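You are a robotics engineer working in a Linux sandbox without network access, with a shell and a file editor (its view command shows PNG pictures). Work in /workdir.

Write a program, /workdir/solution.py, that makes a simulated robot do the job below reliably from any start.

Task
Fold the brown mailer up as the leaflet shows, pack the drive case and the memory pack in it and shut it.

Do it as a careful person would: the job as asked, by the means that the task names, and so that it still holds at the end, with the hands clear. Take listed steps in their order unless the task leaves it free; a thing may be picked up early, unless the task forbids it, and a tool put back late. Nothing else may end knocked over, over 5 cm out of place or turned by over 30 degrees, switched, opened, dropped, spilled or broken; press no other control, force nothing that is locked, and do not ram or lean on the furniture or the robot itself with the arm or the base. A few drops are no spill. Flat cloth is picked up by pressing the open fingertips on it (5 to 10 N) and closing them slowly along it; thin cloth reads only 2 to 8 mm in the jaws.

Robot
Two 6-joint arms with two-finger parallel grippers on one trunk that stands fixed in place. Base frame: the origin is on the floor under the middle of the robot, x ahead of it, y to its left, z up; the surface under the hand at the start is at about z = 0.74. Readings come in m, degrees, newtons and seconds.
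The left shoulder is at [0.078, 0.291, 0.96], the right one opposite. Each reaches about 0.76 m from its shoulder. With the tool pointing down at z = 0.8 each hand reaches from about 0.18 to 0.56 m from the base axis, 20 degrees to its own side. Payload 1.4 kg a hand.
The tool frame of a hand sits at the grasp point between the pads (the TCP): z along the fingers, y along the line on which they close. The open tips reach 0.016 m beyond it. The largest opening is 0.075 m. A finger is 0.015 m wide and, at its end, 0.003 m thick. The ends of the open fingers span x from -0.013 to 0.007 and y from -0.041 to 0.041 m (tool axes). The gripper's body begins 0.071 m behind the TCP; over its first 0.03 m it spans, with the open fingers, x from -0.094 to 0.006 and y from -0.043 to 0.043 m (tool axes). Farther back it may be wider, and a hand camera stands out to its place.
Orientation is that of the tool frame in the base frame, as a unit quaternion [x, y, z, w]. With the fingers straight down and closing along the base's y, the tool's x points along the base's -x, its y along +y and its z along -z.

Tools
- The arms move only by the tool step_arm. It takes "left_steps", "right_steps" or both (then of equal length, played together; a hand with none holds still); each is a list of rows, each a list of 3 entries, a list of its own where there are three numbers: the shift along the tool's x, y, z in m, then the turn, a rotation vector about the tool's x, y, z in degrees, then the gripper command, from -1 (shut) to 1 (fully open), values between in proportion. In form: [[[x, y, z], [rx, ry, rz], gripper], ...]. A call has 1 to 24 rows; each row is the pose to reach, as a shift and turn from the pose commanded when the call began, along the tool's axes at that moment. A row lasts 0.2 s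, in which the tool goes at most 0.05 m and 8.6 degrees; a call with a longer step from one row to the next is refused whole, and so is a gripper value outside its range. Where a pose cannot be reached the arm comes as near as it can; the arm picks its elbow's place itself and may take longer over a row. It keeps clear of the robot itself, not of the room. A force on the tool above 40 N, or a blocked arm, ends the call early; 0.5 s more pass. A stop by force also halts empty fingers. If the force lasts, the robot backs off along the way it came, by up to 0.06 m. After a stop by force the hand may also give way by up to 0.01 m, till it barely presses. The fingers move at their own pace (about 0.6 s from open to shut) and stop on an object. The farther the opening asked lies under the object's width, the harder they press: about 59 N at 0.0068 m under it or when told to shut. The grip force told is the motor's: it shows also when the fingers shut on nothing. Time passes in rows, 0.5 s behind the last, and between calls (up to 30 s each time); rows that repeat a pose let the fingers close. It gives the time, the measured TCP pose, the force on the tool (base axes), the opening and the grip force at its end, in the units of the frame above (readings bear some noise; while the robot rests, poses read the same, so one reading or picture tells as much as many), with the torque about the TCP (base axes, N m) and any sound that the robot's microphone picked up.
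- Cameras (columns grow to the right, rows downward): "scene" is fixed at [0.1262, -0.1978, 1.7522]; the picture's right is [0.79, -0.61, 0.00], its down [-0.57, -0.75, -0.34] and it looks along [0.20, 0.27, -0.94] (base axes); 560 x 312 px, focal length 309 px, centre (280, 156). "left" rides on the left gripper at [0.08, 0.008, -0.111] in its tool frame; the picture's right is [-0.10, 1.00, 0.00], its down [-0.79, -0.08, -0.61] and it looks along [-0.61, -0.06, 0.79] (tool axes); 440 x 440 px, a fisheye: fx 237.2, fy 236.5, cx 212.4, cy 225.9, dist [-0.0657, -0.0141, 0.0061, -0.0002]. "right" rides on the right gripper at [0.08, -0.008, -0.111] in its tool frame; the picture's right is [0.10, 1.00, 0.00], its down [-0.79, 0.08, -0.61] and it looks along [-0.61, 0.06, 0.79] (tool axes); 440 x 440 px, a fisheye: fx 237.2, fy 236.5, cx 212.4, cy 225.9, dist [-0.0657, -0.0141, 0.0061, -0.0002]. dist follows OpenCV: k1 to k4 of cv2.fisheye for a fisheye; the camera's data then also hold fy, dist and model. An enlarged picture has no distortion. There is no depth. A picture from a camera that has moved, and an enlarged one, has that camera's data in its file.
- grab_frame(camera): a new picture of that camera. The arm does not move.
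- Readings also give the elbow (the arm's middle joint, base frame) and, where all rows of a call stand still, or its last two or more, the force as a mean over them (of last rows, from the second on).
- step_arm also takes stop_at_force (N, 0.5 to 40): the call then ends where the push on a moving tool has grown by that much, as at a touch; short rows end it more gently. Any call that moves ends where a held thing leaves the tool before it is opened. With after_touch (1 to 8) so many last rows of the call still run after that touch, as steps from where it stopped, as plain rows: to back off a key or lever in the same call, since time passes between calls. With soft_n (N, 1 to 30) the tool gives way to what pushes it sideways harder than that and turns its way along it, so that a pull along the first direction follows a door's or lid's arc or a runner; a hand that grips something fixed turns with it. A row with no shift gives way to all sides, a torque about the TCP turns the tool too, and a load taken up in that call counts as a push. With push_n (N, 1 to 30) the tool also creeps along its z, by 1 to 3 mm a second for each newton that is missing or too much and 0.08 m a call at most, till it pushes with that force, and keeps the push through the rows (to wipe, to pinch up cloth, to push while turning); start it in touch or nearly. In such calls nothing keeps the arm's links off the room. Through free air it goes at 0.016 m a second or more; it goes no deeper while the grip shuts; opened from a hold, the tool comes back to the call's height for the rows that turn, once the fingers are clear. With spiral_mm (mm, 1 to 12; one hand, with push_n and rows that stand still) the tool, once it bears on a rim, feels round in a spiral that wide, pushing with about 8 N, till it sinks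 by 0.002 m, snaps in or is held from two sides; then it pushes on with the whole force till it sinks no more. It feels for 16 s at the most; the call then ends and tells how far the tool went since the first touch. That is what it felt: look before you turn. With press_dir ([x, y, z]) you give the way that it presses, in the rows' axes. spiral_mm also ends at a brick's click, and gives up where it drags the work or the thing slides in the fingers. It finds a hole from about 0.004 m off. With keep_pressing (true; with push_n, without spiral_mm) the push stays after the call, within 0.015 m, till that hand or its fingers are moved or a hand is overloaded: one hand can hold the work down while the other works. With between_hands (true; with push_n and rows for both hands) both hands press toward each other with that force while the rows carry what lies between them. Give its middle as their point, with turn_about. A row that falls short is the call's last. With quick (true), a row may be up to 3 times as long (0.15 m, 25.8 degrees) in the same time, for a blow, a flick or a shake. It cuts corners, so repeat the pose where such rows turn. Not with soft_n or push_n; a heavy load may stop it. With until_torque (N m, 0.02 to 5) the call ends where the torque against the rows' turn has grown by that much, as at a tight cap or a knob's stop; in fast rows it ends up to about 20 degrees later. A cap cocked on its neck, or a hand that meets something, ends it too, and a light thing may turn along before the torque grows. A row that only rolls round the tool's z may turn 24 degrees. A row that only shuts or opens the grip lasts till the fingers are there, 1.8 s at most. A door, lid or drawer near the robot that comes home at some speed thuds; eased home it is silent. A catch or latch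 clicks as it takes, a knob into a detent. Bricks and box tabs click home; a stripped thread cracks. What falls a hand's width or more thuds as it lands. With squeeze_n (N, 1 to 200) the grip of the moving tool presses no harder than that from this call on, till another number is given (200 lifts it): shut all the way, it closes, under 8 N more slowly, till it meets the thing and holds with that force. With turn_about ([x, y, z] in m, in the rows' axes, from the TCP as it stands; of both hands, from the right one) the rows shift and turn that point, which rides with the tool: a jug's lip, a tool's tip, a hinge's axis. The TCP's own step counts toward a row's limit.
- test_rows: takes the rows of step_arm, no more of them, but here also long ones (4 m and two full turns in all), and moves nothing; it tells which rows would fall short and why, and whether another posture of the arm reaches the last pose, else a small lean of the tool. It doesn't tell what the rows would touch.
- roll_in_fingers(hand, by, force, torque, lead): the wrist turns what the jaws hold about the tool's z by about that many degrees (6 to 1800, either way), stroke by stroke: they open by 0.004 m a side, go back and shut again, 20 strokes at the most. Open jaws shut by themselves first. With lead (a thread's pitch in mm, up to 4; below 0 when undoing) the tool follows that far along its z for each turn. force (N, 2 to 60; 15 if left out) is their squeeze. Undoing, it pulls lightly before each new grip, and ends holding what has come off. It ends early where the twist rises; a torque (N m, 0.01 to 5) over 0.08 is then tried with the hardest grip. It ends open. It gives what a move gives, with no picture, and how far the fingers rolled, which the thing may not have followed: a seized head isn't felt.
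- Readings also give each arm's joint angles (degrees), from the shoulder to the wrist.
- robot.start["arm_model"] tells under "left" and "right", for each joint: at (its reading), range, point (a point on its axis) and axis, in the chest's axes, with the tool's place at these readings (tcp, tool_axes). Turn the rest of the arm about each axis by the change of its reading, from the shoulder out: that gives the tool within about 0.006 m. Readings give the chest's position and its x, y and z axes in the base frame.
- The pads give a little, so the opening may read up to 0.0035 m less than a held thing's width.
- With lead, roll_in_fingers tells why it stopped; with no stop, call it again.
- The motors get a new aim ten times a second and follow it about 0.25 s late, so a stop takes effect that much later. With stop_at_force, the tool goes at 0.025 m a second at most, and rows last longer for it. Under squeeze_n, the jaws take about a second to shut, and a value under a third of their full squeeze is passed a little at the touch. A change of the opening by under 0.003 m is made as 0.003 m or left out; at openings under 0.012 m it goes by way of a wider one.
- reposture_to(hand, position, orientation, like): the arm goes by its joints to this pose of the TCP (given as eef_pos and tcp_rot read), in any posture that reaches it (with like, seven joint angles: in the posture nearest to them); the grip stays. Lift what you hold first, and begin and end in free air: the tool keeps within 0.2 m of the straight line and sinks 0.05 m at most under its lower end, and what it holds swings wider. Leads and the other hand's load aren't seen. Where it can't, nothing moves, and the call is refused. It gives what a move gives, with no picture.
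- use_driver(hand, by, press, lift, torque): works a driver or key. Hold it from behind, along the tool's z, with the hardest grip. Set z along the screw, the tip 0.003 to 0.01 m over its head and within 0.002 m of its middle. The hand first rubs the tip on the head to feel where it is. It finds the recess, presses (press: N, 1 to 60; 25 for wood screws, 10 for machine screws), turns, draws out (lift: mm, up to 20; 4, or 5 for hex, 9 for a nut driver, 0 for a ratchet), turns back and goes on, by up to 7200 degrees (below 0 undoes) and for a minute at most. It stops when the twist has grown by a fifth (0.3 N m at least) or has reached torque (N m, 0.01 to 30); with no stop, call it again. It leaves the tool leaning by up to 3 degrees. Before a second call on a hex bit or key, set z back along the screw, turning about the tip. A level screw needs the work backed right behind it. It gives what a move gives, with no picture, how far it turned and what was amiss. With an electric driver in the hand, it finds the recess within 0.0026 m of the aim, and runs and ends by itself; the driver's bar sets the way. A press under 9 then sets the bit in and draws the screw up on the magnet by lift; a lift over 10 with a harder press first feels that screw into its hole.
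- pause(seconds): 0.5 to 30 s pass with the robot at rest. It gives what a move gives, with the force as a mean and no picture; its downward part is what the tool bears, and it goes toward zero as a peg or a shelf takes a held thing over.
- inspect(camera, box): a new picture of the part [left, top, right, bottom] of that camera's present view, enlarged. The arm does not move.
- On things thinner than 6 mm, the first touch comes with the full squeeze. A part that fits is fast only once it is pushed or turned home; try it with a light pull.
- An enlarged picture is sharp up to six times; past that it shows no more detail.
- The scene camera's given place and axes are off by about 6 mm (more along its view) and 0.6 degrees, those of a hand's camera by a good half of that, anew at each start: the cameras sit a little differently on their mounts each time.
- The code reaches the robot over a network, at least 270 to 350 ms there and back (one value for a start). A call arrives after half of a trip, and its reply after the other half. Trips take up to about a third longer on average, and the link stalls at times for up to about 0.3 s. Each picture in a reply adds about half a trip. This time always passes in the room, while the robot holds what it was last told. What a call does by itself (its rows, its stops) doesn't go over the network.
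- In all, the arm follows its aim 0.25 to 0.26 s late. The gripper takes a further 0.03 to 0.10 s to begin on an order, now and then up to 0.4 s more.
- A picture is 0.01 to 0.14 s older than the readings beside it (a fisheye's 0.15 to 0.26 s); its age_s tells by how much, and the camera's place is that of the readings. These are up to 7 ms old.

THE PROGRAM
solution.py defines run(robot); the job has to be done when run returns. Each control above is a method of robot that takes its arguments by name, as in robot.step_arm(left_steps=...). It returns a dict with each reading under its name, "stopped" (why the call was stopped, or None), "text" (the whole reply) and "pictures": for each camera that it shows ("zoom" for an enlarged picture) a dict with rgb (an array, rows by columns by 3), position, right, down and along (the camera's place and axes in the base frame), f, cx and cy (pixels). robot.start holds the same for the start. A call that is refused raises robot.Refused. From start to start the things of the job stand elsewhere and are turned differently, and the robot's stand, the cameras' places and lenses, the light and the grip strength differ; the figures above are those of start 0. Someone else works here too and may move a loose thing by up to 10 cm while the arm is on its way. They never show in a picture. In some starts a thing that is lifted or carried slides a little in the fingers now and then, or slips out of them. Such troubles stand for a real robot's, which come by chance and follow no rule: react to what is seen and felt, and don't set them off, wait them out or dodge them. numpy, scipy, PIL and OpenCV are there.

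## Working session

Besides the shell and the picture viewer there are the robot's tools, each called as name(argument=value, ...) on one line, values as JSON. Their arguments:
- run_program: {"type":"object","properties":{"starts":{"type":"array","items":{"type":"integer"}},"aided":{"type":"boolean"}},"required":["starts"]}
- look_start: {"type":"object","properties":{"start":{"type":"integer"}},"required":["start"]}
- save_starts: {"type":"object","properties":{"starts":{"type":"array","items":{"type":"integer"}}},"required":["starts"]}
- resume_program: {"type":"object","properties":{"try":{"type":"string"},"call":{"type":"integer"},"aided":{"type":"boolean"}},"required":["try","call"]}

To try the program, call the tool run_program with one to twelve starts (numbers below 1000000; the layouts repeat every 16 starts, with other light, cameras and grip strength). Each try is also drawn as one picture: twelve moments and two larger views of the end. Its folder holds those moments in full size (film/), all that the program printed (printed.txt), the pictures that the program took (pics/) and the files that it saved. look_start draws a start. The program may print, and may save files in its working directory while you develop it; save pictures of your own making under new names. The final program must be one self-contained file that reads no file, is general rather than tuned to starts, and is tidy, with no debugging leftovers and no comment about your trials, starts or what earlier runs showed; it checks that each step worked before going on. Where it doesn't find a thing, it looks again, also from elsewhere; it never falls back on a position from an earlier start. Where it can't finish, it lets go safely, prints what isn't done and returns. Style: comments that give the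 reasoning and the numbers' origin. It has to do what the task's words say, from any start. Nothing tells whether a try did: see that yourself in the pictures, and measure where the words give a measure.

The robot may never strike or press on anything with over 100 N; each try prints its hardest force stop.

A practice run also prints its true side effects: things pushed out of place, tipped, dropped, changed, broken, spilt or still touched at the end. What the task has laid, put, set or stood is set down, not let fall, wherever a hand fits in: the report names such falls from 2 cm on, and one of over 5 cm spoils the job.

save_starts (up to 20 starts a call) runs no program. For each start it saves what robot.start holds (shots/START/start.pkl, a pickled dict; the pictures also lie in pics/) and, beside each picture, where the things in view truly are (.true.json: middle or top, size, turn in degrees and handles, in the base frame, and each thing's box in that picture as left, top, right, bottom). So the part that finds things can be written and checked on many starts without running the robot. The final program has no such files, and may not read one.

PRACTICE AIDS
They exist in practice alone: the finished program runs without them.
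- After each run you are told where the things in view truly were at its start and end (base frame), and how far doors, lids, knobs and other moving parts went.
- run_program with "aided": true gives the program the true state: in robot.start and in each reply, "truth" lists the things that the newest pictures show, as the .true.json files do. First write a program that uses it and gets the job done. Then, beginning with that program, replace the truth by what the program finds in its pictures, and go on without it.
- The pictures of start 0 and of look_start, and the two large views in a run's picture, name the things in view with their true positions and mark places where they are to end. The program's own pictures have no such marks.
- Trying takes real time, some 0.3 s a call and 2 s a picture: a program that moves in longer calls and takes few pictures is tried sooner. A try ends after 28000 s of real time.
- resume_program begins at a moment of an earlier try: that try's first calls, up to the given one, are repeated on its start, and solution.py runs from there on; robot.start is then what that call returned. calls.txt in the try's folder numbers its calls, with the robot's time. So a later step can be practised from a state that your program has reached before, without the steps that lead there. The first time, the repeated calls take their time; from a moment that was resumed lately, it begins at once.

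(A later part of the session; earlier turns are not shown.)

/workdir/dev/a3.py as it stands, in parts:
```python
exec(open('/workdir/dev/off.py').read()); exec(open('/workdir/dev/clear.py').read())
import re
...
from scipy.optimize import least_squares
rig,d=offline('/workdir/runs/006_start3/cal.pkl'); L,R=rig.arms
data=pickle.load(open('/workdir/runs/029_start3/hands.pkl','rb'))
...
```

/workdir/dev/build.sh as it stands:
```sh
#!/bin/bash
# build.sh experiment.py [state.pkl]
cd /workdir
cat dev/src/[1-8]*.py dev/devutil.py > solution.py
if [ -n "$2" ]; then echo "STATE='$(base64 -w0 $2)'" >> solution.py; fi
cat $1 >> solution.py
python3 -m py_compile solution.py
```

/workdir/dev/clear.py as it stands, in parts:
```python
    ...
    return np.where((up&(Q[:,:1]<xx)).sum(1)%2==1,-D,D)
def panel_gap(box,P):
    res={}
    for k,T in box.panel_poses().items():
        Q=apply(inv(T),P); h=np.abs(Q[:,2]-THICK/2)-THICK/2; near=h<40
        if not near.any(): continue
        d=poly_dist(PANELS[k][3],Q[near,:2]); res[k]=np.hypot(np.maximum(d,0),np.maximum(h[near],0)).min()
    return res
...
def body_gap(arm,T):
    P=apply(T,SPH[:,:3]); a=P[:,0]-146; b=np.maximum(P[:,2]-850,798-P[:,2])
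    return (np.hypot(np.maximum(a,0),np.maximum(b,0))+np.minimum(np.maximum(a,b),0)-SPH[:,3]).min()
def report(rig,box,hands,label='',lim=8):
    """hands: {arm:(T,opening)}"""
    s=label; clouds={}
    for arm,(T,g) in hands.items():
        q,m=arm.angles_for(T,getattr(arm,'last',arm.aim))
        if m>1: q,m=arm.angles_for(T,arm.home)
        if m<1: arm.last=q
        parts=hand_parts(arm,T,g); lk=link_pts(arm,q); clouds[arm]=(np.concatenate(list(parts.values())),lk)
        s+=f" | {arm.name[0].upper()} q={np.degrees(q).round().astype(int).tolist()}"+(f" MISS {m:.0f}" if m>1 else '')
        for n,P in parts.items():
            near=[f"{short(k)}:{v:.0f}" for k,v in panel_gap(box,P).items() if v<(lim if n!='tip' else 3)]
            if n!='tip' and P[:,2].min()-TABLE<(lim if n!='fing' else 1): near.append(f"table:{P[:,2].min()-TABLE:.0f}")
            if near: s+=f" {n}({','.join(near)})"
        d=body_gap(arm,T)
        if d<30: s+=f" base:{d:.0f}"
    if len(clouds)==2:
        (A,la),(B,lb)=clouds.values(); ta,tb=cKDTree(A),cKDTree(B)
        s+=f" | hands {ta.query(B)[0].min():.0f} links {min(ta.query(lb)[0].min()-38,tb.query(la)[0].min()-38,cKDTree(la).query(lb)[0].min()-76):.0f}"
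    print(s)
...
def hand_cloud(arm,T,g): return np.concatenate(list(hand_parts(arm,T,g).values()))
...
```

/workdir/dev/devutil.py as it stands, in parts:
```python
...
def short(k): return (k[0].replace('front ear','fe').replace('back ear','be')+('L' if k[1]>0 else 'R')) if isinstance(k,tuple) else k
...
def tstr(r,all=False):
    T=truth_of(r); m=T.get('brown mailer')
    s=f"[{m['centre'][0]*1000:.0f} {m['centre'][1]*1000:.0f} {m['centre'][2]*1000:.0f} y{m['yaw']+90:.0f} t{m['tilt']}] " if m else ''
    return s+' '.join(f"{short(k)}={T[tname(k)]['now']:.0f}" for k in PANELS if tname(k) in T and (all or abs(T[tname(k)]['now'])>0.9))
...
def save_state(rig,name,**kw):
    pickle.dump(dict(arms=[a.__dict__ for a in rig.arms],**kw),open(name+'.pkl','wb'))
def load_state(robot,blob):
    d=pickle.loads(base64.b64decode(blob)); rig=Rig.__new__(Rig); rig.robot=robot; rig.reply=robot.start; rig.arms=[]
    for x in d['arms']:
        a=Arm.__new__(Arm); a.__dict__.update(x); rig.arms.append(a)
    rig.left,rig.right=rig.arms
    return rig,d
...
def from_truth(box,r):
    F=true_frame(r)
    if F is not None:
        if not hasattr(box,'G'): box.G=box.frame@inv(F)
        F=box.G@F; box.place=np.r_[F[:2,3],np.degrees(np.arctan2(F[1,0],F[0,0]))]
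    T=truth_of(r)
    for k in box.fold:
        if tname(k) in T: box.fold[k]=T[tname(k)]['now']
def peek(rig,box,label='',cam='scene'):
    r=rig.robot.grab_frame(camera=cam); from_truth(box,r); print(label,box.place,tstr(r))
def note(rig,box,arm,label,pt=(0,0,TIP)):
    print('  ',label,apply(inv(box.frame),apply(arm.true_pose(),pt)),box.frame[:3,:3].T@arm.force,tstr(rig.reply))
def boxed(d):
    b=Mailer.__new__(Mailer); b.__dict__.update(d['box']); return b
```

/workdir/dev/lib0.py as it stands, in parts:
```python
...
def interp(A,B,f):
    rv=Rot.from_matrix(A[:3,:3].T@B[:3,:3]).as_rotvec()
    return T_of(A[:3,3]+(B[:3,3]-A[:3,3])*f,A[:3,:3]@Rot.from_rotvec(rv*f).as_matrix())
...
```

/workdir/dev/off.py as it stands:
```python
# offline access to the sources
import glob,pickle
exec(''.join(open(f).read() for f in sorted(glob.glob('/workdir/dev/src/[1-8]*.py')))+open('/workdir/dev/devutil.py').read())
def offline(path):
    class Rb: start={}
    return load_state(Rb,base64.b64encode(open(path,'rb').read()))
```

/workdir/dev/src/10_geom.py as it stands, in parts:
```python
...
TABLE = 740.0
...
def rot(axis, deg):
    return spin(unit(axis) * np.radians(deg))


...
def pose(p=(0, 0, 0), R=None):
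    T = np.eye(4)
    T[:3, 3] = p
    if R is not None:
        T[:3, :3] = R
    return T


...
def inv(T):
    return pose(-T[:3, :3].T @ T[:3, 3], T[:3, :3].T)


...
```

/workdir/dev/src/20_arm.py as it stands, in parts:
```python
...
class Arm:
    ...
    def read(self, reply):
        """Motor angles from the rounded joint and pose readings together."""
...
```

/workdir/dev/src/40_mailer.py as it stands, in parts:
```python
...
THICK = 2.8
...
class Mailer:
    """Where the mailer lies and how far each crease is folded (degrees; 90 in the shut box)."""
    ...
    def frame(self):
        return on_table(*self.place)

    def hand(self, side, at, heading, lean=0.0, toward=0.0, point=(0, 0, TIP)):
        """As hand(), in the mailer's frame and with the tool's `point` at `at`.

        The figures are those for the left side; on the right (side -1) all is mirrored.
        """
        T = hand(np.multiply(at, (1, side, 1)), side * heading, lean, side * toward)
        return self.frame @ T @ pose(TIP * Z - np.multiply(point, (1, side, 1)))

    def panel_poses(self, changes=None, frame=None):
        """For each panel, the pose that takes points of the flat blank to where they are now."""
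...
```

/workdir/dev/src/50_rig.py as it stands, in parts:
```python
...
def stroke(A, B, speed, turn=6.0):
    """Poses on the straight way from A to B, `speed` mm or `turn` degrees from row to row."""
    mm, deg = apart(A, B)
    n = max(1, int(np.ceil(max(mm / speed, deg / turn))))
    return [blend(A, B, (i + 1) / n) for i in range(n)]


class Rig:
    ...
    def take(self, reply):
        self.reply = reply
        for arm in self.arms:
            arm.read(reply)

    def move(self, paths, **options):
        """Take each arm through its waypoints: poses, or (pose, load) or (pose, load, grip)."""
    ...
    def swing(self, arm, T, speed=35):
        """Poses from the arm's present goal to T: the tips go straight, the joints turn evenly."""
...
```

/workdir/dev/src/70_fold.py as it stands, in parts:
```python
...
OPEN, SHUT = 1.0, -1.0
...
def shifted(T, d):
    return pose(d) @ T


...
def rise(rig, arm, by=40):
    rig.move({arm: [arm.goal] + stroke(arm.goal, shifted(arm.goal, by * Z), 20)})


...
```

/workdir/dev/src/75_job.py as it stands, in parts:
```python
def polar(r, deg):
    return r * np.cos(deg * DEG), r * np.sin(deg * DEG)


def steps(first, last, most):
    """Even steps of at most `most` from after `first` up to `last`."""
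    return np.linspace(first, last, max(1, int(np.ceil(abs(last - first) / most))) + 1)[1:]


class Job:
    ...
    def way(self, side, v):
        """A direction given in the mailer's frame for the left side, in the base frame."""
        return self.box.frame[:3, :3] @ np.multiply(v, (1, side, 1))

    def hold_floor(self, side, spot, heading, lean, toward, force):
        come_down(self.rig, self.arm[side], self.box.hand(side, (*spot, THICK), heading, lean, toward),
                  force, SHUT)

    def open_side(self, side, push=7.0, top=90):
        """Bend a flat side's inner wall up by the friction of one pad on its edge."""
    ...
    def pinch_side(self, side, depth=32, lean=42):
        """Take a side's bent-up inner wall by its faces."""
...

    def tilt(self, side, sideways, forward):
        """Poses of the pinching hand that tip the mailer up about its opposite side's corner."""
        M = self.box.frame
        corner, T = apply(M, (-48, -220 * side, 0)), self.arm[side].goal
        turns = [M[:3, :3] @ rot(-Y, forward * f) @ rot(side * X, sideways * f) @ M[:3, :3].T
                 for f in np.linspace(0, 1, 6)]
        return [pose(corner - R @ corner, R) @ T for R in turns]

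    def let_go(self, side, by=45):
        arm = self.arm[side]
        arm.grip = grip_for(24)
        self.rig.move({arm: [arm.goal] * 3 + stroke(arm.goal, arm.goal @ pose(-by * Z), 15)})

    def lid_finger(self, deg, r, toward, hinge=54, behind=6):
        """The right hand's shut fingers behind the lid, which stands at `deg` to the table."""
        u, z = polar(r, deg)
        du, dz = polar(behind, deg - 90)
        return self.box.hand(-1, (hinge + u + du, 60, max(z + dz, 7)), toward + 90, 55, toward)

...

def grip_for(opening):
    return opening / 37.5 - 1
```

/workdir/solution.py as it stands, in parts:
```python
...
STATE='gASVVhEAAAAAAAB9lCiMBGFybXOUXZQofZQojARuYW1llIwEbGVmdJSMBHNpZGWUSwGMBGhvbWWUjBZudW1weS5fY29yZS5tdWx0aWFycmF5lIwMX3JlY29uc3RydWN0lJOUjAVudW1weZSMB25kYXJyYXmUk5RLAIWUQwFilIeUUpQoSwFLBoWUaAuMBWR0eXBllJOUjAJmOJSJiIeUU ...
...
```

resume_program(try="031_start3", call=59, aided=true)

```text
start 3: the program ran to its end; ended at 344 s after 29 calls; force stops 0; side effects: mailer is still touched; picture: runs/034_start3/film.png
truly, at the start (base frame, m): brown mailer middle [0.383, -0.011, 0.741], turned -83.0 degrees; drive case middle [0.408, 0.301, 0.748], turned -161.0 degrees; brown mailer inside top [0.387, -0.011, 0.743], turned -83.0 degrees; memory pack middle [0.384, -0.375, 0.748], turned -52.0 degrees; brown mailer right inner wall middle [0.408, -0.201, 0.741], turned to 0.0 degrees (shut 90.0, open 0.0); brown mailer right wall top middle [0.404, -0.168, 0.741], turned to 0.0 degrees (shut 90.0, open 0.0); brown mailer right front ear middle [0.316, -0.135, 0.741], turned to -0.0 degrees (shut 90.0, open 0.0); brown mailer right outer wall middle [0.4, -0.134, 0.741], turned to -0.0 degrees (shut 90.0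, open 0.0); brown mailer left front ear middle [0.286, 0.091, 0.741], turned to -0.0 degrees (shut 90.0, open 0.0); brown mailer right back ear middle [0.481, -0.113, 0.741], turned to 0.0 degrees (shut 90.0, open 0.0); brown mailer left outer wall middle [0.367, 0.112, 0.741], turned to -0.0 degrees (shut 90.0, open 0.0); brown mailer left wall top middle [0.363, 0.145, 0.741], turned to 0.0 degrees (shut 90.0, open 0.0); brown mailer left inner wall middle [0.358, 0.178, 0.741], turned to 0.0 degrees (shut 90.0, open 0.0); brown mailer front wall middle [0.3, -0.022, 0.741], turned to 0.0 degrees (shut 90.0, open 0.0); brown mailer back wall middle [0.467, 0.0, 0.741], turned to -0.0 degrees (shut 90.0, open 0.0); brown mailer left back ear middle [0.451, 0.112, 0.741], turned to 0.0 degrees (shut 90.0, open 0.0)
truly, at the end (base frame, m): brown mailer middle [0.386, -0.008, 0.741], turned -97.0 degrees; drive case middle [0.408, 0.301, 0.748], turned -161.0 degrees; brown mailer inside top [0.39, -0.008, 0.743], turned -97.0 degrees; memory pack middle [0.384, -0.375, 0.748], turned -52.0 degrees; brown mailer left front ear middle [0.342, 0.112, 0.77], turned to -1.0 degrees (shut 90.0, open 0.0); brown mailer front wall middle [0.328, -0.001, 0.771], turned to 81.3 degrees (shut 90.0, open 0.0); brown mailer back wall middle [0.47, -0.018, 0.741], turned to -0.0 degrees (shut 90.0, open 0.0); brown mailer right outer wall middle [0.371, -0.131, 0.741], turned to 0.0 degrees (shut 90.0, open 0.0); brown mailer right front ear middle [0.314, -0.113, 0.77], turned to -1.0 degrees (shut 90.0, open 0.0); brown mailer right back ear middle [0.455, -0.131, 0.742], turned to 0.0 degrees (shut 90.0, open 0.0); brown mailer left outer wall middle [0.402, 0.115, 0.741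], turned to -0.0 degrees (shut 90.0, open 0.0); brown mailer right wall top middle [0.367, -0.164, 0.742], turned to 0.3 degrees (shut 90.0, open 0.0); brown mailer left wall top middle [0.406, 0.149, 0.742], turned to 5.2 degrees (shut 90.0, open 0.0); brown mailer left back ear middle [0.483, 0.095, 0.742], turned to 1.2 degrees (shut 90.0, open 0.0); brown mailer left inner wall middle [0.409, 0.177, 0.758], turned to 27.3 degrees (shut 90.0, open 0.0); brown mailer lid middle [0.552, -0.029, 0.742], turned to 0.2 degrees (shut 90.0, open 0.0)
truly, parts that move: brown mailer right inner wall turns from 90 (shut) to 0 (open) degrees: 0 at the start, 0 to 0.2 on the way, 0.2 at the end; brown mailer right wall top turns from 90 (shut) to 0 (open) degrees: 0 at the start, 0 to 0.3 on the way, 0.3 at the end; brown mailer right front ear turns from 90 (shut) to 0 (open) degrees: -0 at the start, -3.9 to 1.1 on the way, -1 at the end; brown mailer right outer wall turns from 90 (shut) to 0 (open) degrees: -0 at the start, -0 to 0.6 on the way, 0 at the end; brown mailer left front ear turns from 90 (shut) to 0 (open) degrees: -0 at the start, -3.9 to 1.3 on the way, -1 at the end; brown mailer right back ear turns from 90 (shut) to 0 (open) degrees: 0 at the start, 0 to 0 on the way, 0 at the end; brown mailer left outer wall turns from 90 (shut) to 0 (open) degrees: -0 at the start, -0 to 0.6 on the way, -0 at the end; brown mailer left wall top turns from 90 (shut) to 0 (open) degrees: 0 at the start, 0 to 5.3 on the way, 5.2 at the end
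   hold [  4.7 -21.   -3. ] [ 0.6  1.4 21.6] [386 -8 741 y-7 t0] front=30 feL=1 beL=1 innerL=27 feR=1
   60.0 [-69.7  52.4  44.1] [-3.4  0.3 -4.3] [386 -8 741 y-7 t0] front=73 feL=1 beL=1 topL=5 innerL=27 feR=1
   100.0 [-46.4  52.6  48.7] [-5.   0.   0.4] [386 -8 741 y-7 t0] front=101 feL=1 beL=1 topL=5 innerL=27 feR=1
   125.0 [-28.1  52.4  41.2] [-4.7  0.3  2.7] [386 -8 741 y-7 t0] front=126 beL=1 topL=5 innerL=27
   rest 64.3
0 135.8 135.8 8.5   rest 70.3
4 136.0 136.0 7.2   rest 79.4
8 136.4 136.4 6.8   rest 81.1
15 136.2 136.5 6.5   rest 81.2
30 135.9 135.9 5.2   rest 81.2
30 136.1 136.1 6.2   rest 81.2
60 136.4 136.5 7.1   rest 81.3
```

```bash
cd /workdir
python3 - <<'EOF'
p='/workdir/dev/clear.py'; s=open(p).read()
s=s.replace('''        d=body_gap(arm,T)
''','''        near=[f"{short(k)}:{v-40:.0f}" for k,v in panel_gap(box,lk,70).items() if v<60]
        if near: s+=f" link({','.join(near)})"
        d=body_gap(arm,T)
''').replace("def panel_gap(box,P):","def panel_gap(box,P,far=40):").replace("near=h<40","near=h<far").replace("for k,T in box.panel_poses().items():\n        Q=apply","for k,T in box.panel_poses(None,getattr(box,'F',None)).items():\n        Q=apply")
s+='''
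def about(b,a):
    c=np.array([-54,0,1.4]); Rm=rot(-Y,a); b.F=b.frame@pose(c-Rm@c,Rm)
def touching(b,name,P,lo,hi,also=()):
    """largest fold angle (from hi down) at which cloud P touches the panel"""
    for f in np.arange(hi,lo,-1.):
        b.fold[name]=f; g=panel_gap(b,P)
        if min(g.get(k,9) for k in (name,*also))<0.5: break
    return f
'''
open(p,'w').write(s)
p='/workdir/dev/src/75_job.py'; s=open(p).read()
i=s.index("    def lid_finger"); j=s.index("def grip_for")
s=s[:i]+'''    def lid_finger(self, deg, r, hinge=54, deep=0.0):
        """The right hand's shut fingers behind the lid, which stands at `deg` to the table."""
        u, z = polar(r, deg)
        du, dz = polar(6, deg - 90)
        toward = np.interp(deg, (0, 100), (-70, -98))
        return self.box.hand(-1, (hinge + u + du, 60 - 15 * deep, max(z + dz, 7)),
                             toward + 90, 55 + 8 * deep, toward)

    def dwell(self, seconds=6):
        self.rig.take(self.rig.robot.pause(seconds=seconds))

    def get_under_lid(self):
        rig, box, left, right = self.rig, self.box, self.rig.left, self.rig.right
        tilts = self.tilt(1, 7, 7)
        under = self.lid_finger(0, 181)
        beside = shifted(under, self.way(-1, (0, 25, 8)))
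        right.grip = SHUT
        rig.move({left: tilts, right: rig.swing(right, shifted(beside, 70 * Z))})
        rig.move({right: stroke(right.goal, beside, 20) + stroke(beside, under, 8)})
        rig.move({left: tilts[::-1]})
        self.let_go(1)
        rise(rig, left, 50)

    def crease_front(self, top=80):
        rig, box, left, right = self.rig, self.box, self.rig.left, self.rig.right
        self.hold_floor(1, (-80, 45), -88, 28, -55, 16)
        note(rig,box,left,'hold')
        def at(a):
            return self.lid_finger(a, 289, -54, min(1, a / 6))
        rig.move({right: [at(a) for a in np.r_[steps(2, 20, 3), steps(20, top, 4)]]})
        self.dwell(4)
        note(rig,box,right,top)
        rig.move({right: [at(a) for a in steps(top, 7, 6)]})
        note(rig,box,right,'down')
        # The wall springs up under the finger, which goes with it and then off its edge.
        T = left.goal
        path = [(T, -f * Z) for f in (10, 5)]
        for a in steps(0, 45, 7):
            u, z = polar(26, a)
            path.append((shifted(T, self.way(1, (26 - u, 0, z))), -3 * (1 - a / 45) * Z))
        rig.move({left: path + stroke(path[-1][0], shifted(path[-1][0], self.way(1, (10, 0, 50))), 15)})

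    def crease_back(self, top=80):
        rig, box, left, right = self.rig, self.box, self.rig.left, self.rig.right
        self.hold_floor(1, (-10, 0), -90, 25, -80, 16)
        note(rig,box,left,'hold')
        rig.move({right: [self.lid_finger(a, 181, deep=1) for a in steps(11, top, 4)]})
        self.dwell(3)
        note(rig,box,right,top)
        rig.move({right: [self.lid_finger(a, 181, deep=1) for a in steps(top, top - 50, 6)]})
        rig.move({right: stroke(right.goal, shifted(right.goal, self.way(-1, (15, 75, 0))), 15)})

    def front_finger(self, deg, r=47):
        """The left hand's shut fingers against the outside of the front wall."""
        u, z = polar(r, deg)
        du, dz = polar(3, deg - 90)
        return self.box.hand(1, (-54 - u - du, 55, z + dz), -90, 35, np.interp(deg, (50, 110), (-50, -85)))

    def overfold_front(self, top, force):
        rig, box, left = self.rig, self.box, self.rig.left
        now = box.fold["front"]
        start = max(now - 24, 14)
        before = shifted(self.front_finger(start), self.way(1, (-22, 5, 0)))
        left.grip = SHUT
        over = shifted(before, (TABLE + 80 - before[2, 3]) * Z)
        rig.move({left: rig.swing(left, over) + stroke(over, before, 15) + stroke(before, self.front_finger(start), 8)})
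        def push(a, f):
            return self.front_finger(a), self.way(1, rot(Y, a) @ (0, 0, f))
        rig.move({left: [push(a, min(4.5, (a - now + 12) / 10)) for a in steps(start, top, 7)]
                  + [push(top, f) for f in steps(4.5, force, 2)]})
        self.dwell()
        note(rig,box,left,top)
        rig.move({left: [push(top, f) for f in steps(force, 3, 3)] + [push(a, 0) for a in steps(top, 62, 10)]})

    def back_finger(self, deg):
        return self.lid_finger(deg, np.interp(deg, (90, 135), (181, 70)), deep=1)

    def overfold_back(self, top, force):
        rig, box, right = self.rig, self.box, self.rig.right
        now = box.fold["back"]
        first = self.back_finger(now - 9)
        beside = shifted(first, self.way(-1, (0, 70, 0)))
        rig.move({right: rig.swing(right, beside) + stroke(beside, first, 15)})
        def push(a, f):
            return self.back_finger(a), self.way(1, rot(-Y, min(a * 1.1, 160)) @ (0, 0, f))
        for aa in (steps(now - 9, 90, 5), steps(90, 120, 3), steps(120, top, 3)):
            rig.move({right: [push(a, np.interp(a, (now, 90, 135), (0, 1.3, 3.3))) for a in aa]})
            note(rig,box,right,aa[-1])
        rig.move({right: [push(top, f) for f in steps(3.3, force, 1.5)]})
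        self.dwell()
        note(rig,box,right,top)
        rig.move({right: [push(top, f) for f in steps(force, 1, 3)] + [push(a, 0) for a in steps(top, 72, 5)]})
        rig.move({right: stroke(right.goal, shifted(right.goal, self.way(-1, (10, 110, 0))), 20)})


'''+s[j:]
open(p,'w').write(s)
EOF
cat > dev/p4.py <<'EOF'
exec(open('/workdir/dev/off.py').read()); exec(open('/workdir/dev/clear.py').read())
rig,d=offline('/workdir/runs/006_start3/cal.pkl'); L,R=rig.arms
for x0 in (345,420):
  print(x0)
  b=Mailer((x0,-15,-15)); L.last=L.home;R.last=R.home; J=Job(rig,b); b.fold['top',1]=6; b.fold['inner',1]=29
  for a in (7,80):
    about(b,a-7); b.fold.update(front=a-7,back=10,lid=6)
    report(rig,b,{R:(J.lid_finger(a,289,-54,1),0),L:(b.hand(1,(-80,45,THICK),-88,28,-55),0)},f'lift {a}')
  b.F=None; b.fold['front']=85
  for a in (35,60,90,105,120,135,142):
    T=J.back_finger(a); b.fold['lid']=3
    f=touching(b,'back',hand_cloud(R,T,0),a-15,a+30,('lid','flap',('wing',-1),('back ear',-1)))
    report(rig,b,{R:(T,0),L:(b.hand(1,(0,145,THICK),0,32,-73),0)},f'back {a} {f}')
EOF
python3 dev/p4.py
```

```text
345
lift 7 | R q=[2, 57, 100, -27, 44, 58] fing(lid:3,flap:0,wingR:6) body(wingR:7) | L q=[50, 21, 142, -12, 80, -50] tip(front:0) fing(front:5) base:27 | hands 201 links 249
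lift 80 | R q=[14, -4, 122, 19, 38, 49] fing(flap:7) | L q=[50, 21, 142, -12, 80, -50] tip(front:0) fing(front:5) base:27 | hands 149 links 124
back 35 41.0 | R q=[3, 45, 100, -10, 38, 50] fing(flap:0) | L q=[14, 40, 111, 17, 59, 2] tip(outerL:0) fing(outerL:5,topL:6) | hands 230 links 288
back 60 62.0 | R q=[5, 32, 107, 2, 35, 44] fing(flap:0) | L q=[14, 40, 111, 17, 59, 2] tip(outerL:0) fing(outerL:5,topL:6) | hands 210 links 260
back 90 88.0 | R q=[9, 19, 119, 8, 33, 38] tip(flap:0) fing(flap:0) | L q=[14, 40, 111, 17, 59, 2] tip(outerL:0) fing(outerL:5,topL:6) | hands 207 links 242
back 105 104.0 | R q=[12, 20, 129, -4, 33, 38] tip(lid:0) fing(lid:2,wingR:7) | L q=[14, 40, 111, 17, 59, 2] tip(outerL:0) fing(outerL:5,topL:6) | hands 196 links 236
back 120 120.0 | R q=[13, 27, 135, -18, 34, 40] tip(lid:0) fing(lid:3) | L q=[14, 40, 111, 17, 59, 2] tip(outerL:0) fing(outerL:5,topL:6) | hands 192 links 241
back 135 136.0 | R q=[13, 36, 135, -27, 33, 40] tip(lid:0) fing(lid:3) | L q=[14, 40, 111, 17, 59, 2] tip(outerL:0) fing(outerL:5,topL:6) | hands 193 links 252
back 142 143.0 | R q=[14, 37, 136, -30, 34, 41] tip(lid:0) fing(lid:3) | L q=[14, 40, 111, 17, 59, 2] tip(outerL:0) fing(outerL:5,topL:6) | hands 192 links 254
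420
lift 7 | R q=[2, 69, 71, -11, 44, 58] fing(lid:3,flap:0,wingR:6) body(wingR:7) | L q=[40, 29, 128, -4, 75, -59] tip(front:0) fing(front:5) | hands 201 links 249
lift 80 | R q=[11, 12, 104, 24, 36, 45] fing(flap:7) | L q=[40, 29, 128, -4, 75, -59] tip(front:0) fing(front:5) | hands 149 links 126
back 35 41.0 | R q=[2, 59, 72, 5, 38, 50] fing(flap:0) | L q=[11, 52, 87, 31, 58, 0] tip(outerL:0) fing(outerL:5,topL:6) | hands 230 links 289
back 60 62.0 | R q=[4, 47, 81, 14, 35, 43] fing(flap:0) | L q=[11, 52, 87, 31, 58, 0] tip(outerL:0) fing(outerL:5,topL:6) | hands 210 links 261
back 90 88.0 | R q=[8, 33, 97, 18, 32, 36] tip(flap:0) fing(flap:0) | L q=[11, 52, 87, 31, 58, 0] tip(outerL:0) fing(outerL:5,topL:6) | hands 207 links 242
back 105 104.0 | R q=[10, 33, 108, 8, 32, 34] tip(lid:0) fing(lid:2,wingR:7) | L q=[11, 52, 87, 31, 58, 0] tip(outerL:0) fing(outerL:5,topL:6) | hands 196 links 236
back 120 120.0 | R q=[11, 37, 115, -4, 32, 36] tip(lid:0) fing(lid:3) | L q=[11, 52, 87, 31, 58, 0] tip(outerL:0) fing(outerL:5,topL:6) | hands 192 links 241
back 135 136.0 | R q=[10, 44, 114, -11, 32, 36] tip(lid:0) fing(lid:3) | L q=[11, 52, 87, 31, 58, 0] tip(outerL:0) fing(outerL:5,topL:6) | hands 193 links 252
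back 142 143.0 | R q=[11, 45, 116, -14, 32, 36] tip(lid:0) fing(lid:3) | L q=[11, 52, 87, 31, 58, 0] tip(outerL:0) fing(outerL:5,topL:6) | hands 192 links 254
```

```bash
cd /workdir; sed -i 's/def crease_back(self, top=80)/def crease_back(self, top=65)/; s/steps(top, top - 50, 6)/steps(top, top - 42, 6)/' dev/src/75_job.py; cat > dev/e17.py <<'EOF'
def run(robot):
    rig,d=load_state(robot,STATE); L,R=rig.arms; box=boxed(d); J=Job(rig,box)
    from_truth(box,rig.reply)
    J.hold_floor(-1,(0,15),-20,20,-80,20)
    from_truth(box,rig.reply)
    J.open_side(1); peek(rig,box,'opened')
    J.pinch_side(1)
    rise(rig,R,60)
    J.get_under_lid(); peek(rig,box,'under')
    J.crease_front(); peek(rig,box,'front creased')
    J.crease_back(); peek(rig,box,'back creased')
    rise(rig,L,70); rig.move({L:rig.swing(L,box.hand(1,(-90,140,100),-80,30,-70))})
    rise(rig,R,60)
    J.hold_floor(-1,(10,10),-30,30,-90,22); note(rig,box,R,'hold'); from_truth(box,rig.reply)
    J.overfold_front(138,7); rise(rig,L,70); peek(rig,box,'front')
    rise(rig,R,80); rig.move({R:rig.swing(R,box.hand(-1,(60,190,130),0,50,-90))})
    J.hold_floor(1,(0,145),0,32,-73,20); note(rig,box,L,'hold'); peek(rig,box,'held')
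    J.overfold_back(138,6); peek(rig,box,'back')
    rise(rig,L,70); peek(rig,box,'free')
    save_state(rig,'s',box=box.__dict__)
EOF
dev/build.sh dev/e17.py runs/016_start3/s0.pkl
```

```text
(no output)
```

resume_program(try="016_start3", call=31, aided=true)

```text
start 3: the program ran to its end; ended at 212 s after 51 calls; force stops 0; side effects: none; picture: runs/035_start3/film.png
truly, at the start (base frame, m): brown mailer middle [0.383, -0.011, 0.741], turned -83.0 degrees; drive case middle [0.408, 0.301, 0.748], turned -161.0 degrees; brown mailer inside top [0.387, -0.011, 0.743], turned -83.0 degrees; memory pack middle [0.384, -0.375, 0.748], turned -52.0 degrees; brown mailer right inner wall middle [0.408, -0.201, 0.741], turned to 0.0 degrees (shut 90.0, open 0.0); brown mailer right wall top middle [0.404, -0.168, 0.741], turned to 0.0 degrees (shut 90.0, open 0.0); brown mailer right front ear middle [0.316, -0.135, 0.741], turned to -0.0 degrees (shut 90.0, open 0.0); brown mailer right outer wall middle [0.4, -0.134, 0.741], turned to -0.0 degrees (shut 90.0, open 0.0); brown mailer left front ear middle [0.286, 0.091, 0.741], turned to -0.0 degrees (shut 90.0, open 0.0); brown mailer right back ear middle [0.481, -0.113, 0.741], turned to 0.0 degrees (shut 90.0, open 0.0); brown mailer left outer wall middle [0.367, 0.112, 0.741], turned to -0.0 degrees (shut 90.0, open 0.0); brown mailer left wall top middle [0.363, 0.145, 0.741], turned to 0.0 degrees (shut 90.0, open 0.0); brown mailer left inner wall middle [0.358, 0.178, 0.741], turned to 0.0 degrees (shut 90.0, open 0.0); brown mailer front wall middle [0.3, -0.022, 0.741], turned to 0.0 degrees (shut 90.0, open 0.0); brown mailer back wall middle [0.467, 0.0, 0.741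], turned to -0.0 degrees (shut 90.0, open 0.0); brown mailer left back ear middle [0.451, 0.112, 0.741], turned to 0.0 degrees (shut 90.0, open 0.0)
truly, at the end (base frame, m): brown mailer middle [0.388, -0.001, 0.742], turned -95.0 degrees; drive case middle [0.408, 0.301, 0.748], turned -161.0 degrees; brown mailer inside top [0.392, -0.001, 0.743], turned -95.0 degrees; memory pack middle [0.384, -0.375, 0.748], turned -52.0 degrees; brown mailer left inner wall middle [0.406, 0.184, 0.759], turned to 28.4 degrees (shut 90.0, open 0.0); brown mailer left wall top middle [0.403, 0.156, 0.742], turned to 5.0 degrees (shut 90.0, open 0.0); brown mailer left front ear middle [0.34, 0.118, 0.77], turned to -1.0 degrees (shut 90.0, open 0.0); brown mailer left outer wall middle [0.4, 0.123, 0.742], turned to -0.0 degrees (shut 90.0, open 0.0); brown mailer left back ear middle [0.482, 0.105, 0.742], turned to 1.2 degrees (shut 90.0, open 0.0); brown mailer front wall middle [0.33, 0.005, 0.771], turned to 80.6 degrees (shut 90.0, open 0.0); brown mailer right back ear middle [0.461, -0.122, 0.742], turned to 0.0 degrees (shut 90.0, open 0.0); brown mailer right lid wing middle [0.546, -0.121, 0.742], turned to 0.8 degrees (shut 90.0, open 0.0); brown mailer back wall middle [0.473, -0.009, 0.742], turned to -0.0 degrees (shut 90.0, open 0.0); brown mailer left lid wing middle [0.565, 0.087, 0.742], turned to -0.0 degrees (shut 90.0, open 0.0); brown mailer right wall top middle [0.374, -0.158, 0.742], turned to 0.5 degrees (shut 90.0, open 0.0); brown mailer right inner wall middle [0.371, -0.191, 0.742], turned to 0.3 degrees (shut 90.0, open 0.0)
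truly, parts that move: brown mailer right inner wall turns from 90 (shut) to 0 (open) degrees: 0 at the start, 0 to 0.3 on the way, 0.3 at the end; brown mailer right wall top turns from 90 (shut) to 0 (open) degrees: 0 at the start, 0 to 0.5 on the way, 0.5 at the end; brown mailer right front ear turns from 90 (shut) to 0 (open) degrees: -0 at the start, -4.6 to 1.3 on the way, -1 at the end; brown mailer right outer wall turns from 90 (shut) to 0 (open) degrees: -0 at the start, -0 to 0.6 on the way, -0 at the end; brown mailer left front ear turns from 90 (shut) to 0 (open) degrees: -0 at the start, -4.6 to 1.3 on the way, -1 at the end; brown mailer right back ear turns from 90 (shut) to 0 (open) degrees: 0 at the start, 0 to 0 on the way, 0 at the end; brown mailer left outer wall turns from 90 (shut) to 0 (open) degrees: -0 at the start, -0.1 to 4.4 on the way, -0 at the end; brown mailer left wall top turns from 90 (shut) to 0 (open) degrees: 0 at the start, 0 to 14.9 on the way, 5 at the end
   top [ -0.8 174.7  57.1] [-2.6  4.1  5. ] [385 -14 741 y-14 t0] topL=14 innerL=61
opened [375.2 -12.4 -13.6] [385 -14 741 y-14 t0] topL=5 innerL=28
under [372.2 -11.6 -12. ] [382 -13 745 y-12 t2] back=2 lid=2 feL=1 beL=1 topL=5 innerL=29
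   hold [-85.3  45.7   0.8] [-1.2 -0.3 17.4] [382 -13 743 y-12 t2] front=2 back=2 lid=2 feL=1 topL=5 innerL=28 feR=1
   80 [  8.8 -45.8 278.8] [ 2.  -0.2  0.3] [354 1 793 y-6 t73] front=73 back=9 lid=7 feL=1 beL=1 outerL=2 topL=5 innerL=28 feR=1
   down [232.5 -45.8  30.2] [-1.9  0.3  1.3] [390 -2 759 y-6 t19] front=19 back=-1 feL=1 outerL=3 topL=5 innerL=28 feR=1
front creased [378.3   0.7  -5. ] [388 -1 742 y-5 t0] front=31 feL=1 topL=5 innerL=28 feR=1
   hold [-14.2   2.9   0.4] [-0.6 -0.4 17.7] [388 -1 741 y-5 t0] front=31 feL=1 beL=1 topL=5 feR=1
   65 [136.3 -45.1 155.2] [ 3.3  0.3 -0.8] [388 -1 741 y-5 t0] front=31 feL=1 beL=1 topL=5 feR=1
back creased [378.3   0.6  -5. ] [388 -1 741 y-5 t0] front=31 feL=1 beL=1 topL=5 feR=1
   hold [  6.2 -15.1  -1.1] [-0.   0.5 23.1] [388 -1 741 y-5 t0] front=31 feL=1 beL=1 topL=5 innerL=28 feR=1
   138 [-21.2  54.4  34.9] [-4.9 -0.   5.3] [388 -1 741 y-5 t0] front=137 feL=-5 beL=1 topL=5 innerL=28 feR=-5
front [378.3   0.6  -5. ] [388 -1 741 y-5 t0] front=81 feL=-1 beL=1 topL=5 feR=-1
   hold [ -4.5 147.6  -2.1] [ 2.6  1.3 21.2] [388 -1 742 y-5 t0] front=81 feL=-1 beL=1 topL=5 innerL=28
held [378.3   0.6  -5. ] [388 -1 742 y-5 t0] front=81 feL=-1 beL=1 topL=5 innerL=28
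   90.0 [ 53.3 -44.8 176.6] [ 2.7  0.  -0.1] [388 -1 742 y-5 t0] front=81 feL=-1 beL=1 topL=5 innerL=28 feR=-1
   120.0 [ -7.5 -46.3  87.5] [ 0.6 -0.7  0.7] [388 -1 742 y-5 t0] front=81 feL=-1 beL=1 topL=5 innerL=28 feR=-1
   138.0 [ -5.  -48.8  38.4] [-0.7 -0.1  0.5] [388 -1 742 y-5 t0] front=81 feL=-1 beL=1 topL=5 innerL=28 feR=-1
   138 [-10.7 -52.1  29.6] [0.4 0.2 1.2] [388 -1 742 y-5 t0] front=81 feL=-1 beL=1 topL=5 innerL=28 feR=-1
back [378.3   0.7  -5. ] [388 -1 742 y-5 t0] front=81 feL=-1 beL=1 topL=5 innerL=28
free [378.3   0.7  -5. ] [388 -1 742 y-5 t0] front=81 feL=-1 beL=1 topL=5 innerL=28
```

```bash
cd /workdir; python3 - <<'EOF'
p='/workdir/dev/src/75_job.py'; s=open(p).read()
i=s.index("    def tilt("); j=s.index("    def let_go")
s=s[:i]+'''    def tipped(self, corner, sideways, forward):
        """The motion that tips the lying mailer up about a corner: left side and lid go up."""
        M = self.box.frame
        R = rot(-Y, forward) @ rot(X, sideways)
        return M @ pose(corner - R @ corner, R) @ inv(M)

'''+s[j:]
i=s.index("    def lid_finger"); j=s.index("    def dwell")
s=s[:i]+'''    def lid_finger(self, deg, r, hinge=54):
        """The right hand's shut fingers behind the lid, which stands at `deg` to the table."""
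        u, z = polar(r, deg)
        du, dz = polar(7, deg - 90)
        toward, lean = np.interp(deg, (0, 100), (-75, -98)), np.interp(deg, (60, 110), (80, 60))
        return self.box.hand(-1, (hinge + u + du, 47, z + dz), toward + 90, lean, toward)

'''+s[j:]
i=s.index("    def get_under_lid"); j=s.index("    def crease_front")
s=s[:i]+'''    def get_under_lid(self):
        rig, box, left, right = self.rig, self.box, self.rig.left, self.rig.right
        flat = left.goal
        high = self.tipped(np.array([-48, -220, 0]), 9, 14) @ flat
        rested = self.tipped(np.array([-115, 0, 0]), 0, 10) @ flat
        under = self.lid_finger(10, 289, -54)
        beside = shifted(under, self.way(-1, (0, 50, 0)))
        right.grip = SHUT
        rig.move({left: stroke(flat, high, 12), right: rig.swing(right, shifted(beside, self.way(-1, (0, 30, 50))))})
        peek(rig,box,'tilted') if 0 else print(tstr(rig.robot.grab_frame(camera='scene')))
        rig.move({right: stroke(right.goal, beside, 20) + stroke(beside, under, 12)})
        rig.move({left: stroke(high, rested, 8)})
        note(rig,box,right,'rested')
        self.let_go(1)
        rise(rig, left, 50)

'''+s[j:]
s=s.replace('''        def at(a):
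            return self.lid_finger(a, 289, -54, min(1, a / 6))
        rig.move({right: [at(a) for a in np.r_[steps(2, 20, 3), steps(20, top, 4)]]})''','''        def at(a):
            return self.lid_finger(a, 289, -54)
        rig.move({right: [at(a) for a in steps(10, top, 4)]})''').replace("steps(top, 7, 6)","steps(top, 12, 6)")
s=s.replace(", deep=1)",")").replace("steps(11, top, 4)","steps(19, top, 4)")
s=s.replace("[(T, -f * Z) for f in (10, 5)]","[(T, -f * Z) for f in (11, 7, 4)]")
open(p,'w').write(s)
EOF
cat > dev/p4.py <<'EOF'
exec(open('/workdir/dev/off.py').read()); exec(open('/workdir/dev/clear.py').read())
rig,d=offline('/workdir/runs/006_start3/cal.pkl'); L,R=rig.arms
for x0 in (345,420):
  print(x0)
  b=Mailer((x0,-15,-15)); L.last=L.home;R.last=R.home; J=Job(rig,b); b.fold['top',1]=6; b.fold['inner',1]=29
  v,z=polar(30,48); P=b.hand(1,(0,160+v,z+1),0,42,-90); M=J.tipped(np.array([-48,-220,0]),9,14); b.F=M@b.frame; b.fold.update(back=-2,lid=-1)
  report(rig,b,{R:(J.lid_finger(10,289,-54),0),L:(M@P,3)},'tilt',20)
  for a in (10,45,80):
    about(b,a); b.fold.update(front=a,back=0,lid=0)
    report(rig,b,{R:(J.lid_finger(a,289,-54),0)},f'lift {a}')
  b.F=None; b.fold['front']=85
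  for a in (20,60,90,105,120,138):
    T=J.back_finger(a); b.fold['lid']=3
    f=touching(b,'back',hand_cloud(R,T,0),a-15,a+30,('lid','flap',('wing',-1),('back ear',-1)))
    report(rig,b,{R:(T,0)},f'back {a} {f}')
EOF
python3 dev/p4.py
```

```text
345
tilt | R q=[0, 66, 98, -56, 30, 72] fing(lid:15,flap:17,wingR:17) body(wingR:20,table:11) cam(beR:16,wingR:17) | L q=[8, 22, 114, 32, 55, -7] tip(innerL:1) fing(innerL:2) | hands 321 links 397
lift 10 | R q=[0, 66, 98, -56, 30, 72] tip(flap:1) fing(lid:2,flap:0)
lift 45 | R q=[2, 32, 116, -35, 24, 67] tip(flap:0) fing(lid:6,flap:0)
lift 80 | R q=[12, -4, 130, 2, 29, 55] tip(flap:0) fing(flap:0)
back 20 22.0 | R q=[0, 64, 99, -52, 27, 70] fing(flap:0)
back 60 60.0 | R q=[2, 40, 115, -38, 21, 63] fing(flap:0)
back 90 88.0 | R q=[8, 20, 122, 0, 28, 41] tip(flap:0) fing(flap:0)
back 105 104.0 | R q=[12, 20, 128, -1, 34, 37] tip(lid:0) fing(lid:3,wingR:8)
back 120 119.0 | R q=[14, 25, 134, -12, 36, 38] tip(lid:0) fing(lid:2)
back 138 138.0 | R q=[14, 34, 134, -22, 36, 38] tip(lid:0) fing(lid:3)
420
tilt | R q=[0, 77, 70, -38, 30, 72] fing(lid:15,flap:17,wingR:17) body(wingR:20,table:11) cam(beR:16,wingR:17) | L q=[7, 36, 91, 41, 55, -9] tip(innerL:1) fing(innerL:2) | hands 321 links 397
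lift 10 | R q=[0, 77, 70, -38, 30, 72] tip(flap:1) fing(lid:2,flap:0)
lift 45 | R q=[2, 45, 93, -24, 24, 67] tip(flap:0) fing(lid:6,flap:0)
lift 80 | R q=[9, 12, 112, 7, 28, 52] tip(flap:0) fing(flap:0)
back 20 22.0 | R q=[0, 75, 71, -35, 27, 70] fing(flap:0)
back 60 60.0 | R q=[2, 52, 91, -25, 21, 62] fing(flap:0)
back 90 88.0 | R q=[6, 34, 100, 10, 27, 38] tip(flap:0) fing(flap:0)
back 105 104.0 | R q=[9, 33, 107, 10, 32, 33] tip(lid:0) fing(lid:3,wingR:8)
back 120 119.0 | R q=[11, 36, 113, 1, 35, 34] tip(lid:0) fing(lid:2)
back 138 138.0 | R q=[11, 43, 114, -7, 35, 34] tip(lid:0) fing(lid:3)
```

```bash
cd /workdir; sed -i 's/, 9, 14) @ flat/, 9.5, 15) @ flat/; s/self.lid_finger(10, 289, -54)/self.lid_finger(11, 289, -54)/; s/, 0, 10) @ flat/, 0, 10) @ flat/; s/(60, 110), (80, 60)/(60, 110), (78, 60)/' dev/src/75_job.py; dev/build.sh dev/e17.py runs/016_start3/s0.pkl
```

```text
(no output)
```

resume_program(try="016_start3", call=31, aided=true)

```text
start 3: the program ran to its end; ended at 212 s after 52 calls; force stops 0; side effects: none; picture: runs/036_start3/film.png
truly, at the start (base frame, m): brown mailer middle [0.383, -0.011, 0.741], turned -83.0 degrees; drive case middle [0.408, 0.301, 0.748], turned -161.0 degrees; brown mailer inside top [0.387, -0.011, 0.743], turned -83.0 degrees; memory pack middle [0.384, -0.375, 0.748], turned -52.0 degrees; brown mailer right inner wall middle [0.408, -0.201, 0.741], turned to 0.0 degrees (shut 90.0, open 0.0); brown mailer right wall top middle [0.404, -0.168, 0.741], turned to 0.0 degrees (shut 90.0, open 0.0); brown mailer right front ear middle [0.316, -0.135, 0.741], turned to -0.0 degrees (shut 90.0, open 0.0); brown mailer right outer wall middle [0.4, -0.134, 0.741], turned to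 -0.0 degrees (shut 90.0, open 0.0); brown mailer left front ear middle [0.286, 0.091, 0.741], turned to -0.0 degrees (shut 90.0, open 0.0); brown mailer right back ear middle [0.481, -0.113, 0.741], turned to 0.0 degrees (shut 90.0, open 0.0); brown mailer left outer wall middle [0.367, 0.112, 0.741], turned to -0.0 degrees (shut 90.0, open 0.0); brown mailer left wall top middle [0.363, 0.145, 0.741], turned to 0.0 degrees (shut 90.0, open 0.0); brown mailer left inner wall middle [0.358, 0.178, 0.741], turned to 0.0 degrees (shut 90.0, open 0.0); brown mailer front wall middle [0.3, -0.022, 0.741], turned to 0.0 degrees (shut 90.0, open 0.0); brown mailer back wall middle [0.467, 0.0, 0.741], turned to -0.0 degrees (shut 90.0, open 0.0); brown mailer left back ear middle [0.451, 0.112, 0.741], turned to 0.0 degrees (shut 90.0, open 0.0)
truly, at the end (base frame, m): brown mailer middle [0.381, -0.014, 0.742], turned -102.0 degrees; drive case middle [0.408, 0.301, 0.748], turned -161.0 degrees; brown mailer inside top [0.385, -0.014, 0.743], turned -102.0 degrees; memory pack middle [0.384, -0.375, 0.748], turned -52.0 degrees; brown mailer left inner wall middle [0.421, 0.168, 0.759], turned to 28.4 degrees (shut 90.0, open 0.0); brown mailer left wall top middle [0.415, 0.141, 0.742], turned to 4.9 degrees (shut 90.0, open 0.0); brown mailer left front ear middle [0.348, 0.11, 0.77], turned to -1.0 degrees (shut 90.0, open 0.0); brown mailer left outer wall middle [0.408, 0.108, 0.741], turned to -0.0 degrees (shut 90.0, open 0.0); brown mailer left back ear middle [0.463, 0.085, 0.77], turned to -0.8 degrees (shut 90.0, open 0.0); brown mailer left lid wing middle [0.473, 0.073, 0.854], turned to 0.0 degrees (shut 90.0, open 0.0); brown mailer right lid wing middle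 [0.428, -0.131, 0.854], turned to 0.0 degrees (shut 90.0, open 0.0); brown mailer right back ear middle [0.415, -0.137, 0.77], turned to -0.8 degrees (shut 90.0, open 0.0); brown mailer front wall middle [0.324, -0.001, 0.771], turned to 80.4 degrees (shut 90.0, open 0.0); brown mailer lid middle [0.45, -0.029, 0.854], turned to 1.4 degrees (shut 90.0, open 0.0); brown mailer back wall middle [0.439, -0.026, 0.772], turned to 80.9 degrees (shut 90.0, open 0.0); brown mailer tuck flap middle [0.461, -0.031, 0.932], turned to 0.2 degrees (shut 90.0, open 0.0)
truly, parts that move: brown mailer right inner wall turns from 90 (shut) to 0 (open) degrees: 0 at the start, 0 to 0 on the way, 0 at the end; brown mailer right wall top turns from 90 (shut) to 0 (open) degrees: 0 at the start, 0 to 0 on the way, -0 at the end; brown mailer right front ear turns from 90 (shut) to 0 (open) degrees: -0 at the start, -4.1 to 1.3 on the way, -1 at the end; brown mailer right outer wall turns from 90 (shut) to 0 (open) degrees: -0 at the start, -0 to 0.8 on the way, 0 at the end; brown mailer left front ear turns from 90 (shut) to 0 (open) degrees: -0 at the start, -4.1 to 2.1 on the way, -1 at the end; brown mailer right back ear turns from 90 (shut) to 0 (open) degrees: 0 at the start, -7.9 to 0 on the way, -0.8 at the end; brown mailer left outer wall turns from 90 (shut) to 0 (open) degrees: -0 at the start, -0.1 to 3.4 on the way, -0 at the end; brown mailer left wall top turns from 90 (shut) to 0 (open) degrees: 0 at the start, 0 to 14.9 on the way, 4.9 at the end
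   top [ -0.8 174.7  57.1] [-2.6  4.1  5. ] [385 -14 741 y-14 t0] topL=14 innerL=61
opened [375.2 -12.4 -13.6] [385 -14 741 y-14 t0] topL=5 innerL=28
[372 -18 782 y-12 t16] outerL=3 topL=7 innerL=39
   rested [229.5 -46.9  50.3] [-1.3 -1.5  0.9] [379 -17 764 y-15 t10] back=2 lid=1 feL=2 outerL=1 topL=8 innerL=42
under [368.7 -14.6 -13.7] [379 -16 761 y-14 t11] back=2 lid=1 feL=1 topL=5 innerL=29
   hold [-84.   46.2   1.3] [ 0.7 -1.4 15. ] [381 -16 750 y-13 t9] front=9 back=6 lid=4 feL=1 topL=5 innerL=29 feR=1
   80 [  7.  -46.8 281.3] [ 2.1 -0.1 -0.3] [347 -7 793 y-13 t72] front=72 back=9 lid=6 feL=1 outerL=1 topL=5 innerL=28 feR=1
   down [228.2 -47.5  55.2] [-3.7 -1.3  1.6] [378 -13 766 y-12 t26] front=26 feL=1 outerL=2 topL=5 innerL=28 feR=1
front creased [369.  -11.9 -12.8] [379 -13 755 y-13 t14] front=31 feL=1 outerL=1 topL=5 innerL=28
   hold [-10.9   1.    0.8] [ 0.2 -1.1 16.2] [381 -14 741 y-12 t0] front=31 back=16 lid=10 feL=1 topL=5 feR=1
   65 [140.6 -51.  151. ] [ 3.  -0.6 -2.3] [381 -14 741 y-12 t0] front=31 back=58 lid=10 feL=1 topL=5 feR=1
back creased [371.6 -11.9 -11.9] [382 -13 741 y-12 t0] front=31 back=27 feL=1 topL=5 feR=1
   hold [  2.7 -14.6  -2.3] [ 0.5 -0.3 23.6] [382 -13 741 y-12 t0] front=31 back=27 feL=1 topL=5 innerL=28 feR=1
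   138 [-21.7  54.9  34.6] [-4.4  1.1  4.1] [382 -13 741 y-12 t0] front=137 back=27 feL=-4 topL=5 innerL=28 feR=-4
front [371.8 -11.9 -11.9] [382 -13 741 y-12 t0] front=80 back=27 feL=-1 topL=5 feR=-1
   hold [ -2.7 148.4  -1.5] [ 0.5 -0.5 22.1] [382 -13 742 y-12 t0] front=80 feL=-1 topL=5 innerL=28
held [371.7 -11.8 -11.8] [382 -13 742 y-12 t0] front=80 feL=-1 topL=5 innerL=28
   90.0 [ 60.5 -47.7 180. ] [ 3.2 -0.7 -0.6] [382 -13 742 y-12 t0] front=80 back=85 lid=8 feL=-1 beL=-1 topL=5 innerL=28
   120.0 [ -1.6 -47.9  92.3] [ 0.8 -0.6  1.7] [382 -13 742 y-12 t0] back=122 lid=7 feL=-1 beL=-1 topL=5 innerL=28 feR=-1
   138.0 [  3.1 -47.   53.7] [-1.2  0.   3.5] [382 -13 742 y-12 t0] back=137 lid=5 feL=-1 beL=-3 topL=5 innerL=28 feR=-1 beR=-2
   138 [  0.4 -47.7  49.6] [1.6 0.7 4.7] [382 -13 741 y-12 t0] back=140 lid=5 feL=-1 beL=-8 topL=5 innerL=28 feR=-1 beR=-8
back [371.3 -11.7 -12. ] [381 -13 742 y-12 t0] front=80 back=81 lid=1 feL=-1 topL=5 innerL=28
free [371.3 -11.9 -11.9] [381 -14 742 y-12 t0] front=80 back=81 lid=1 feL=-1 topL=5 innerL=28
```

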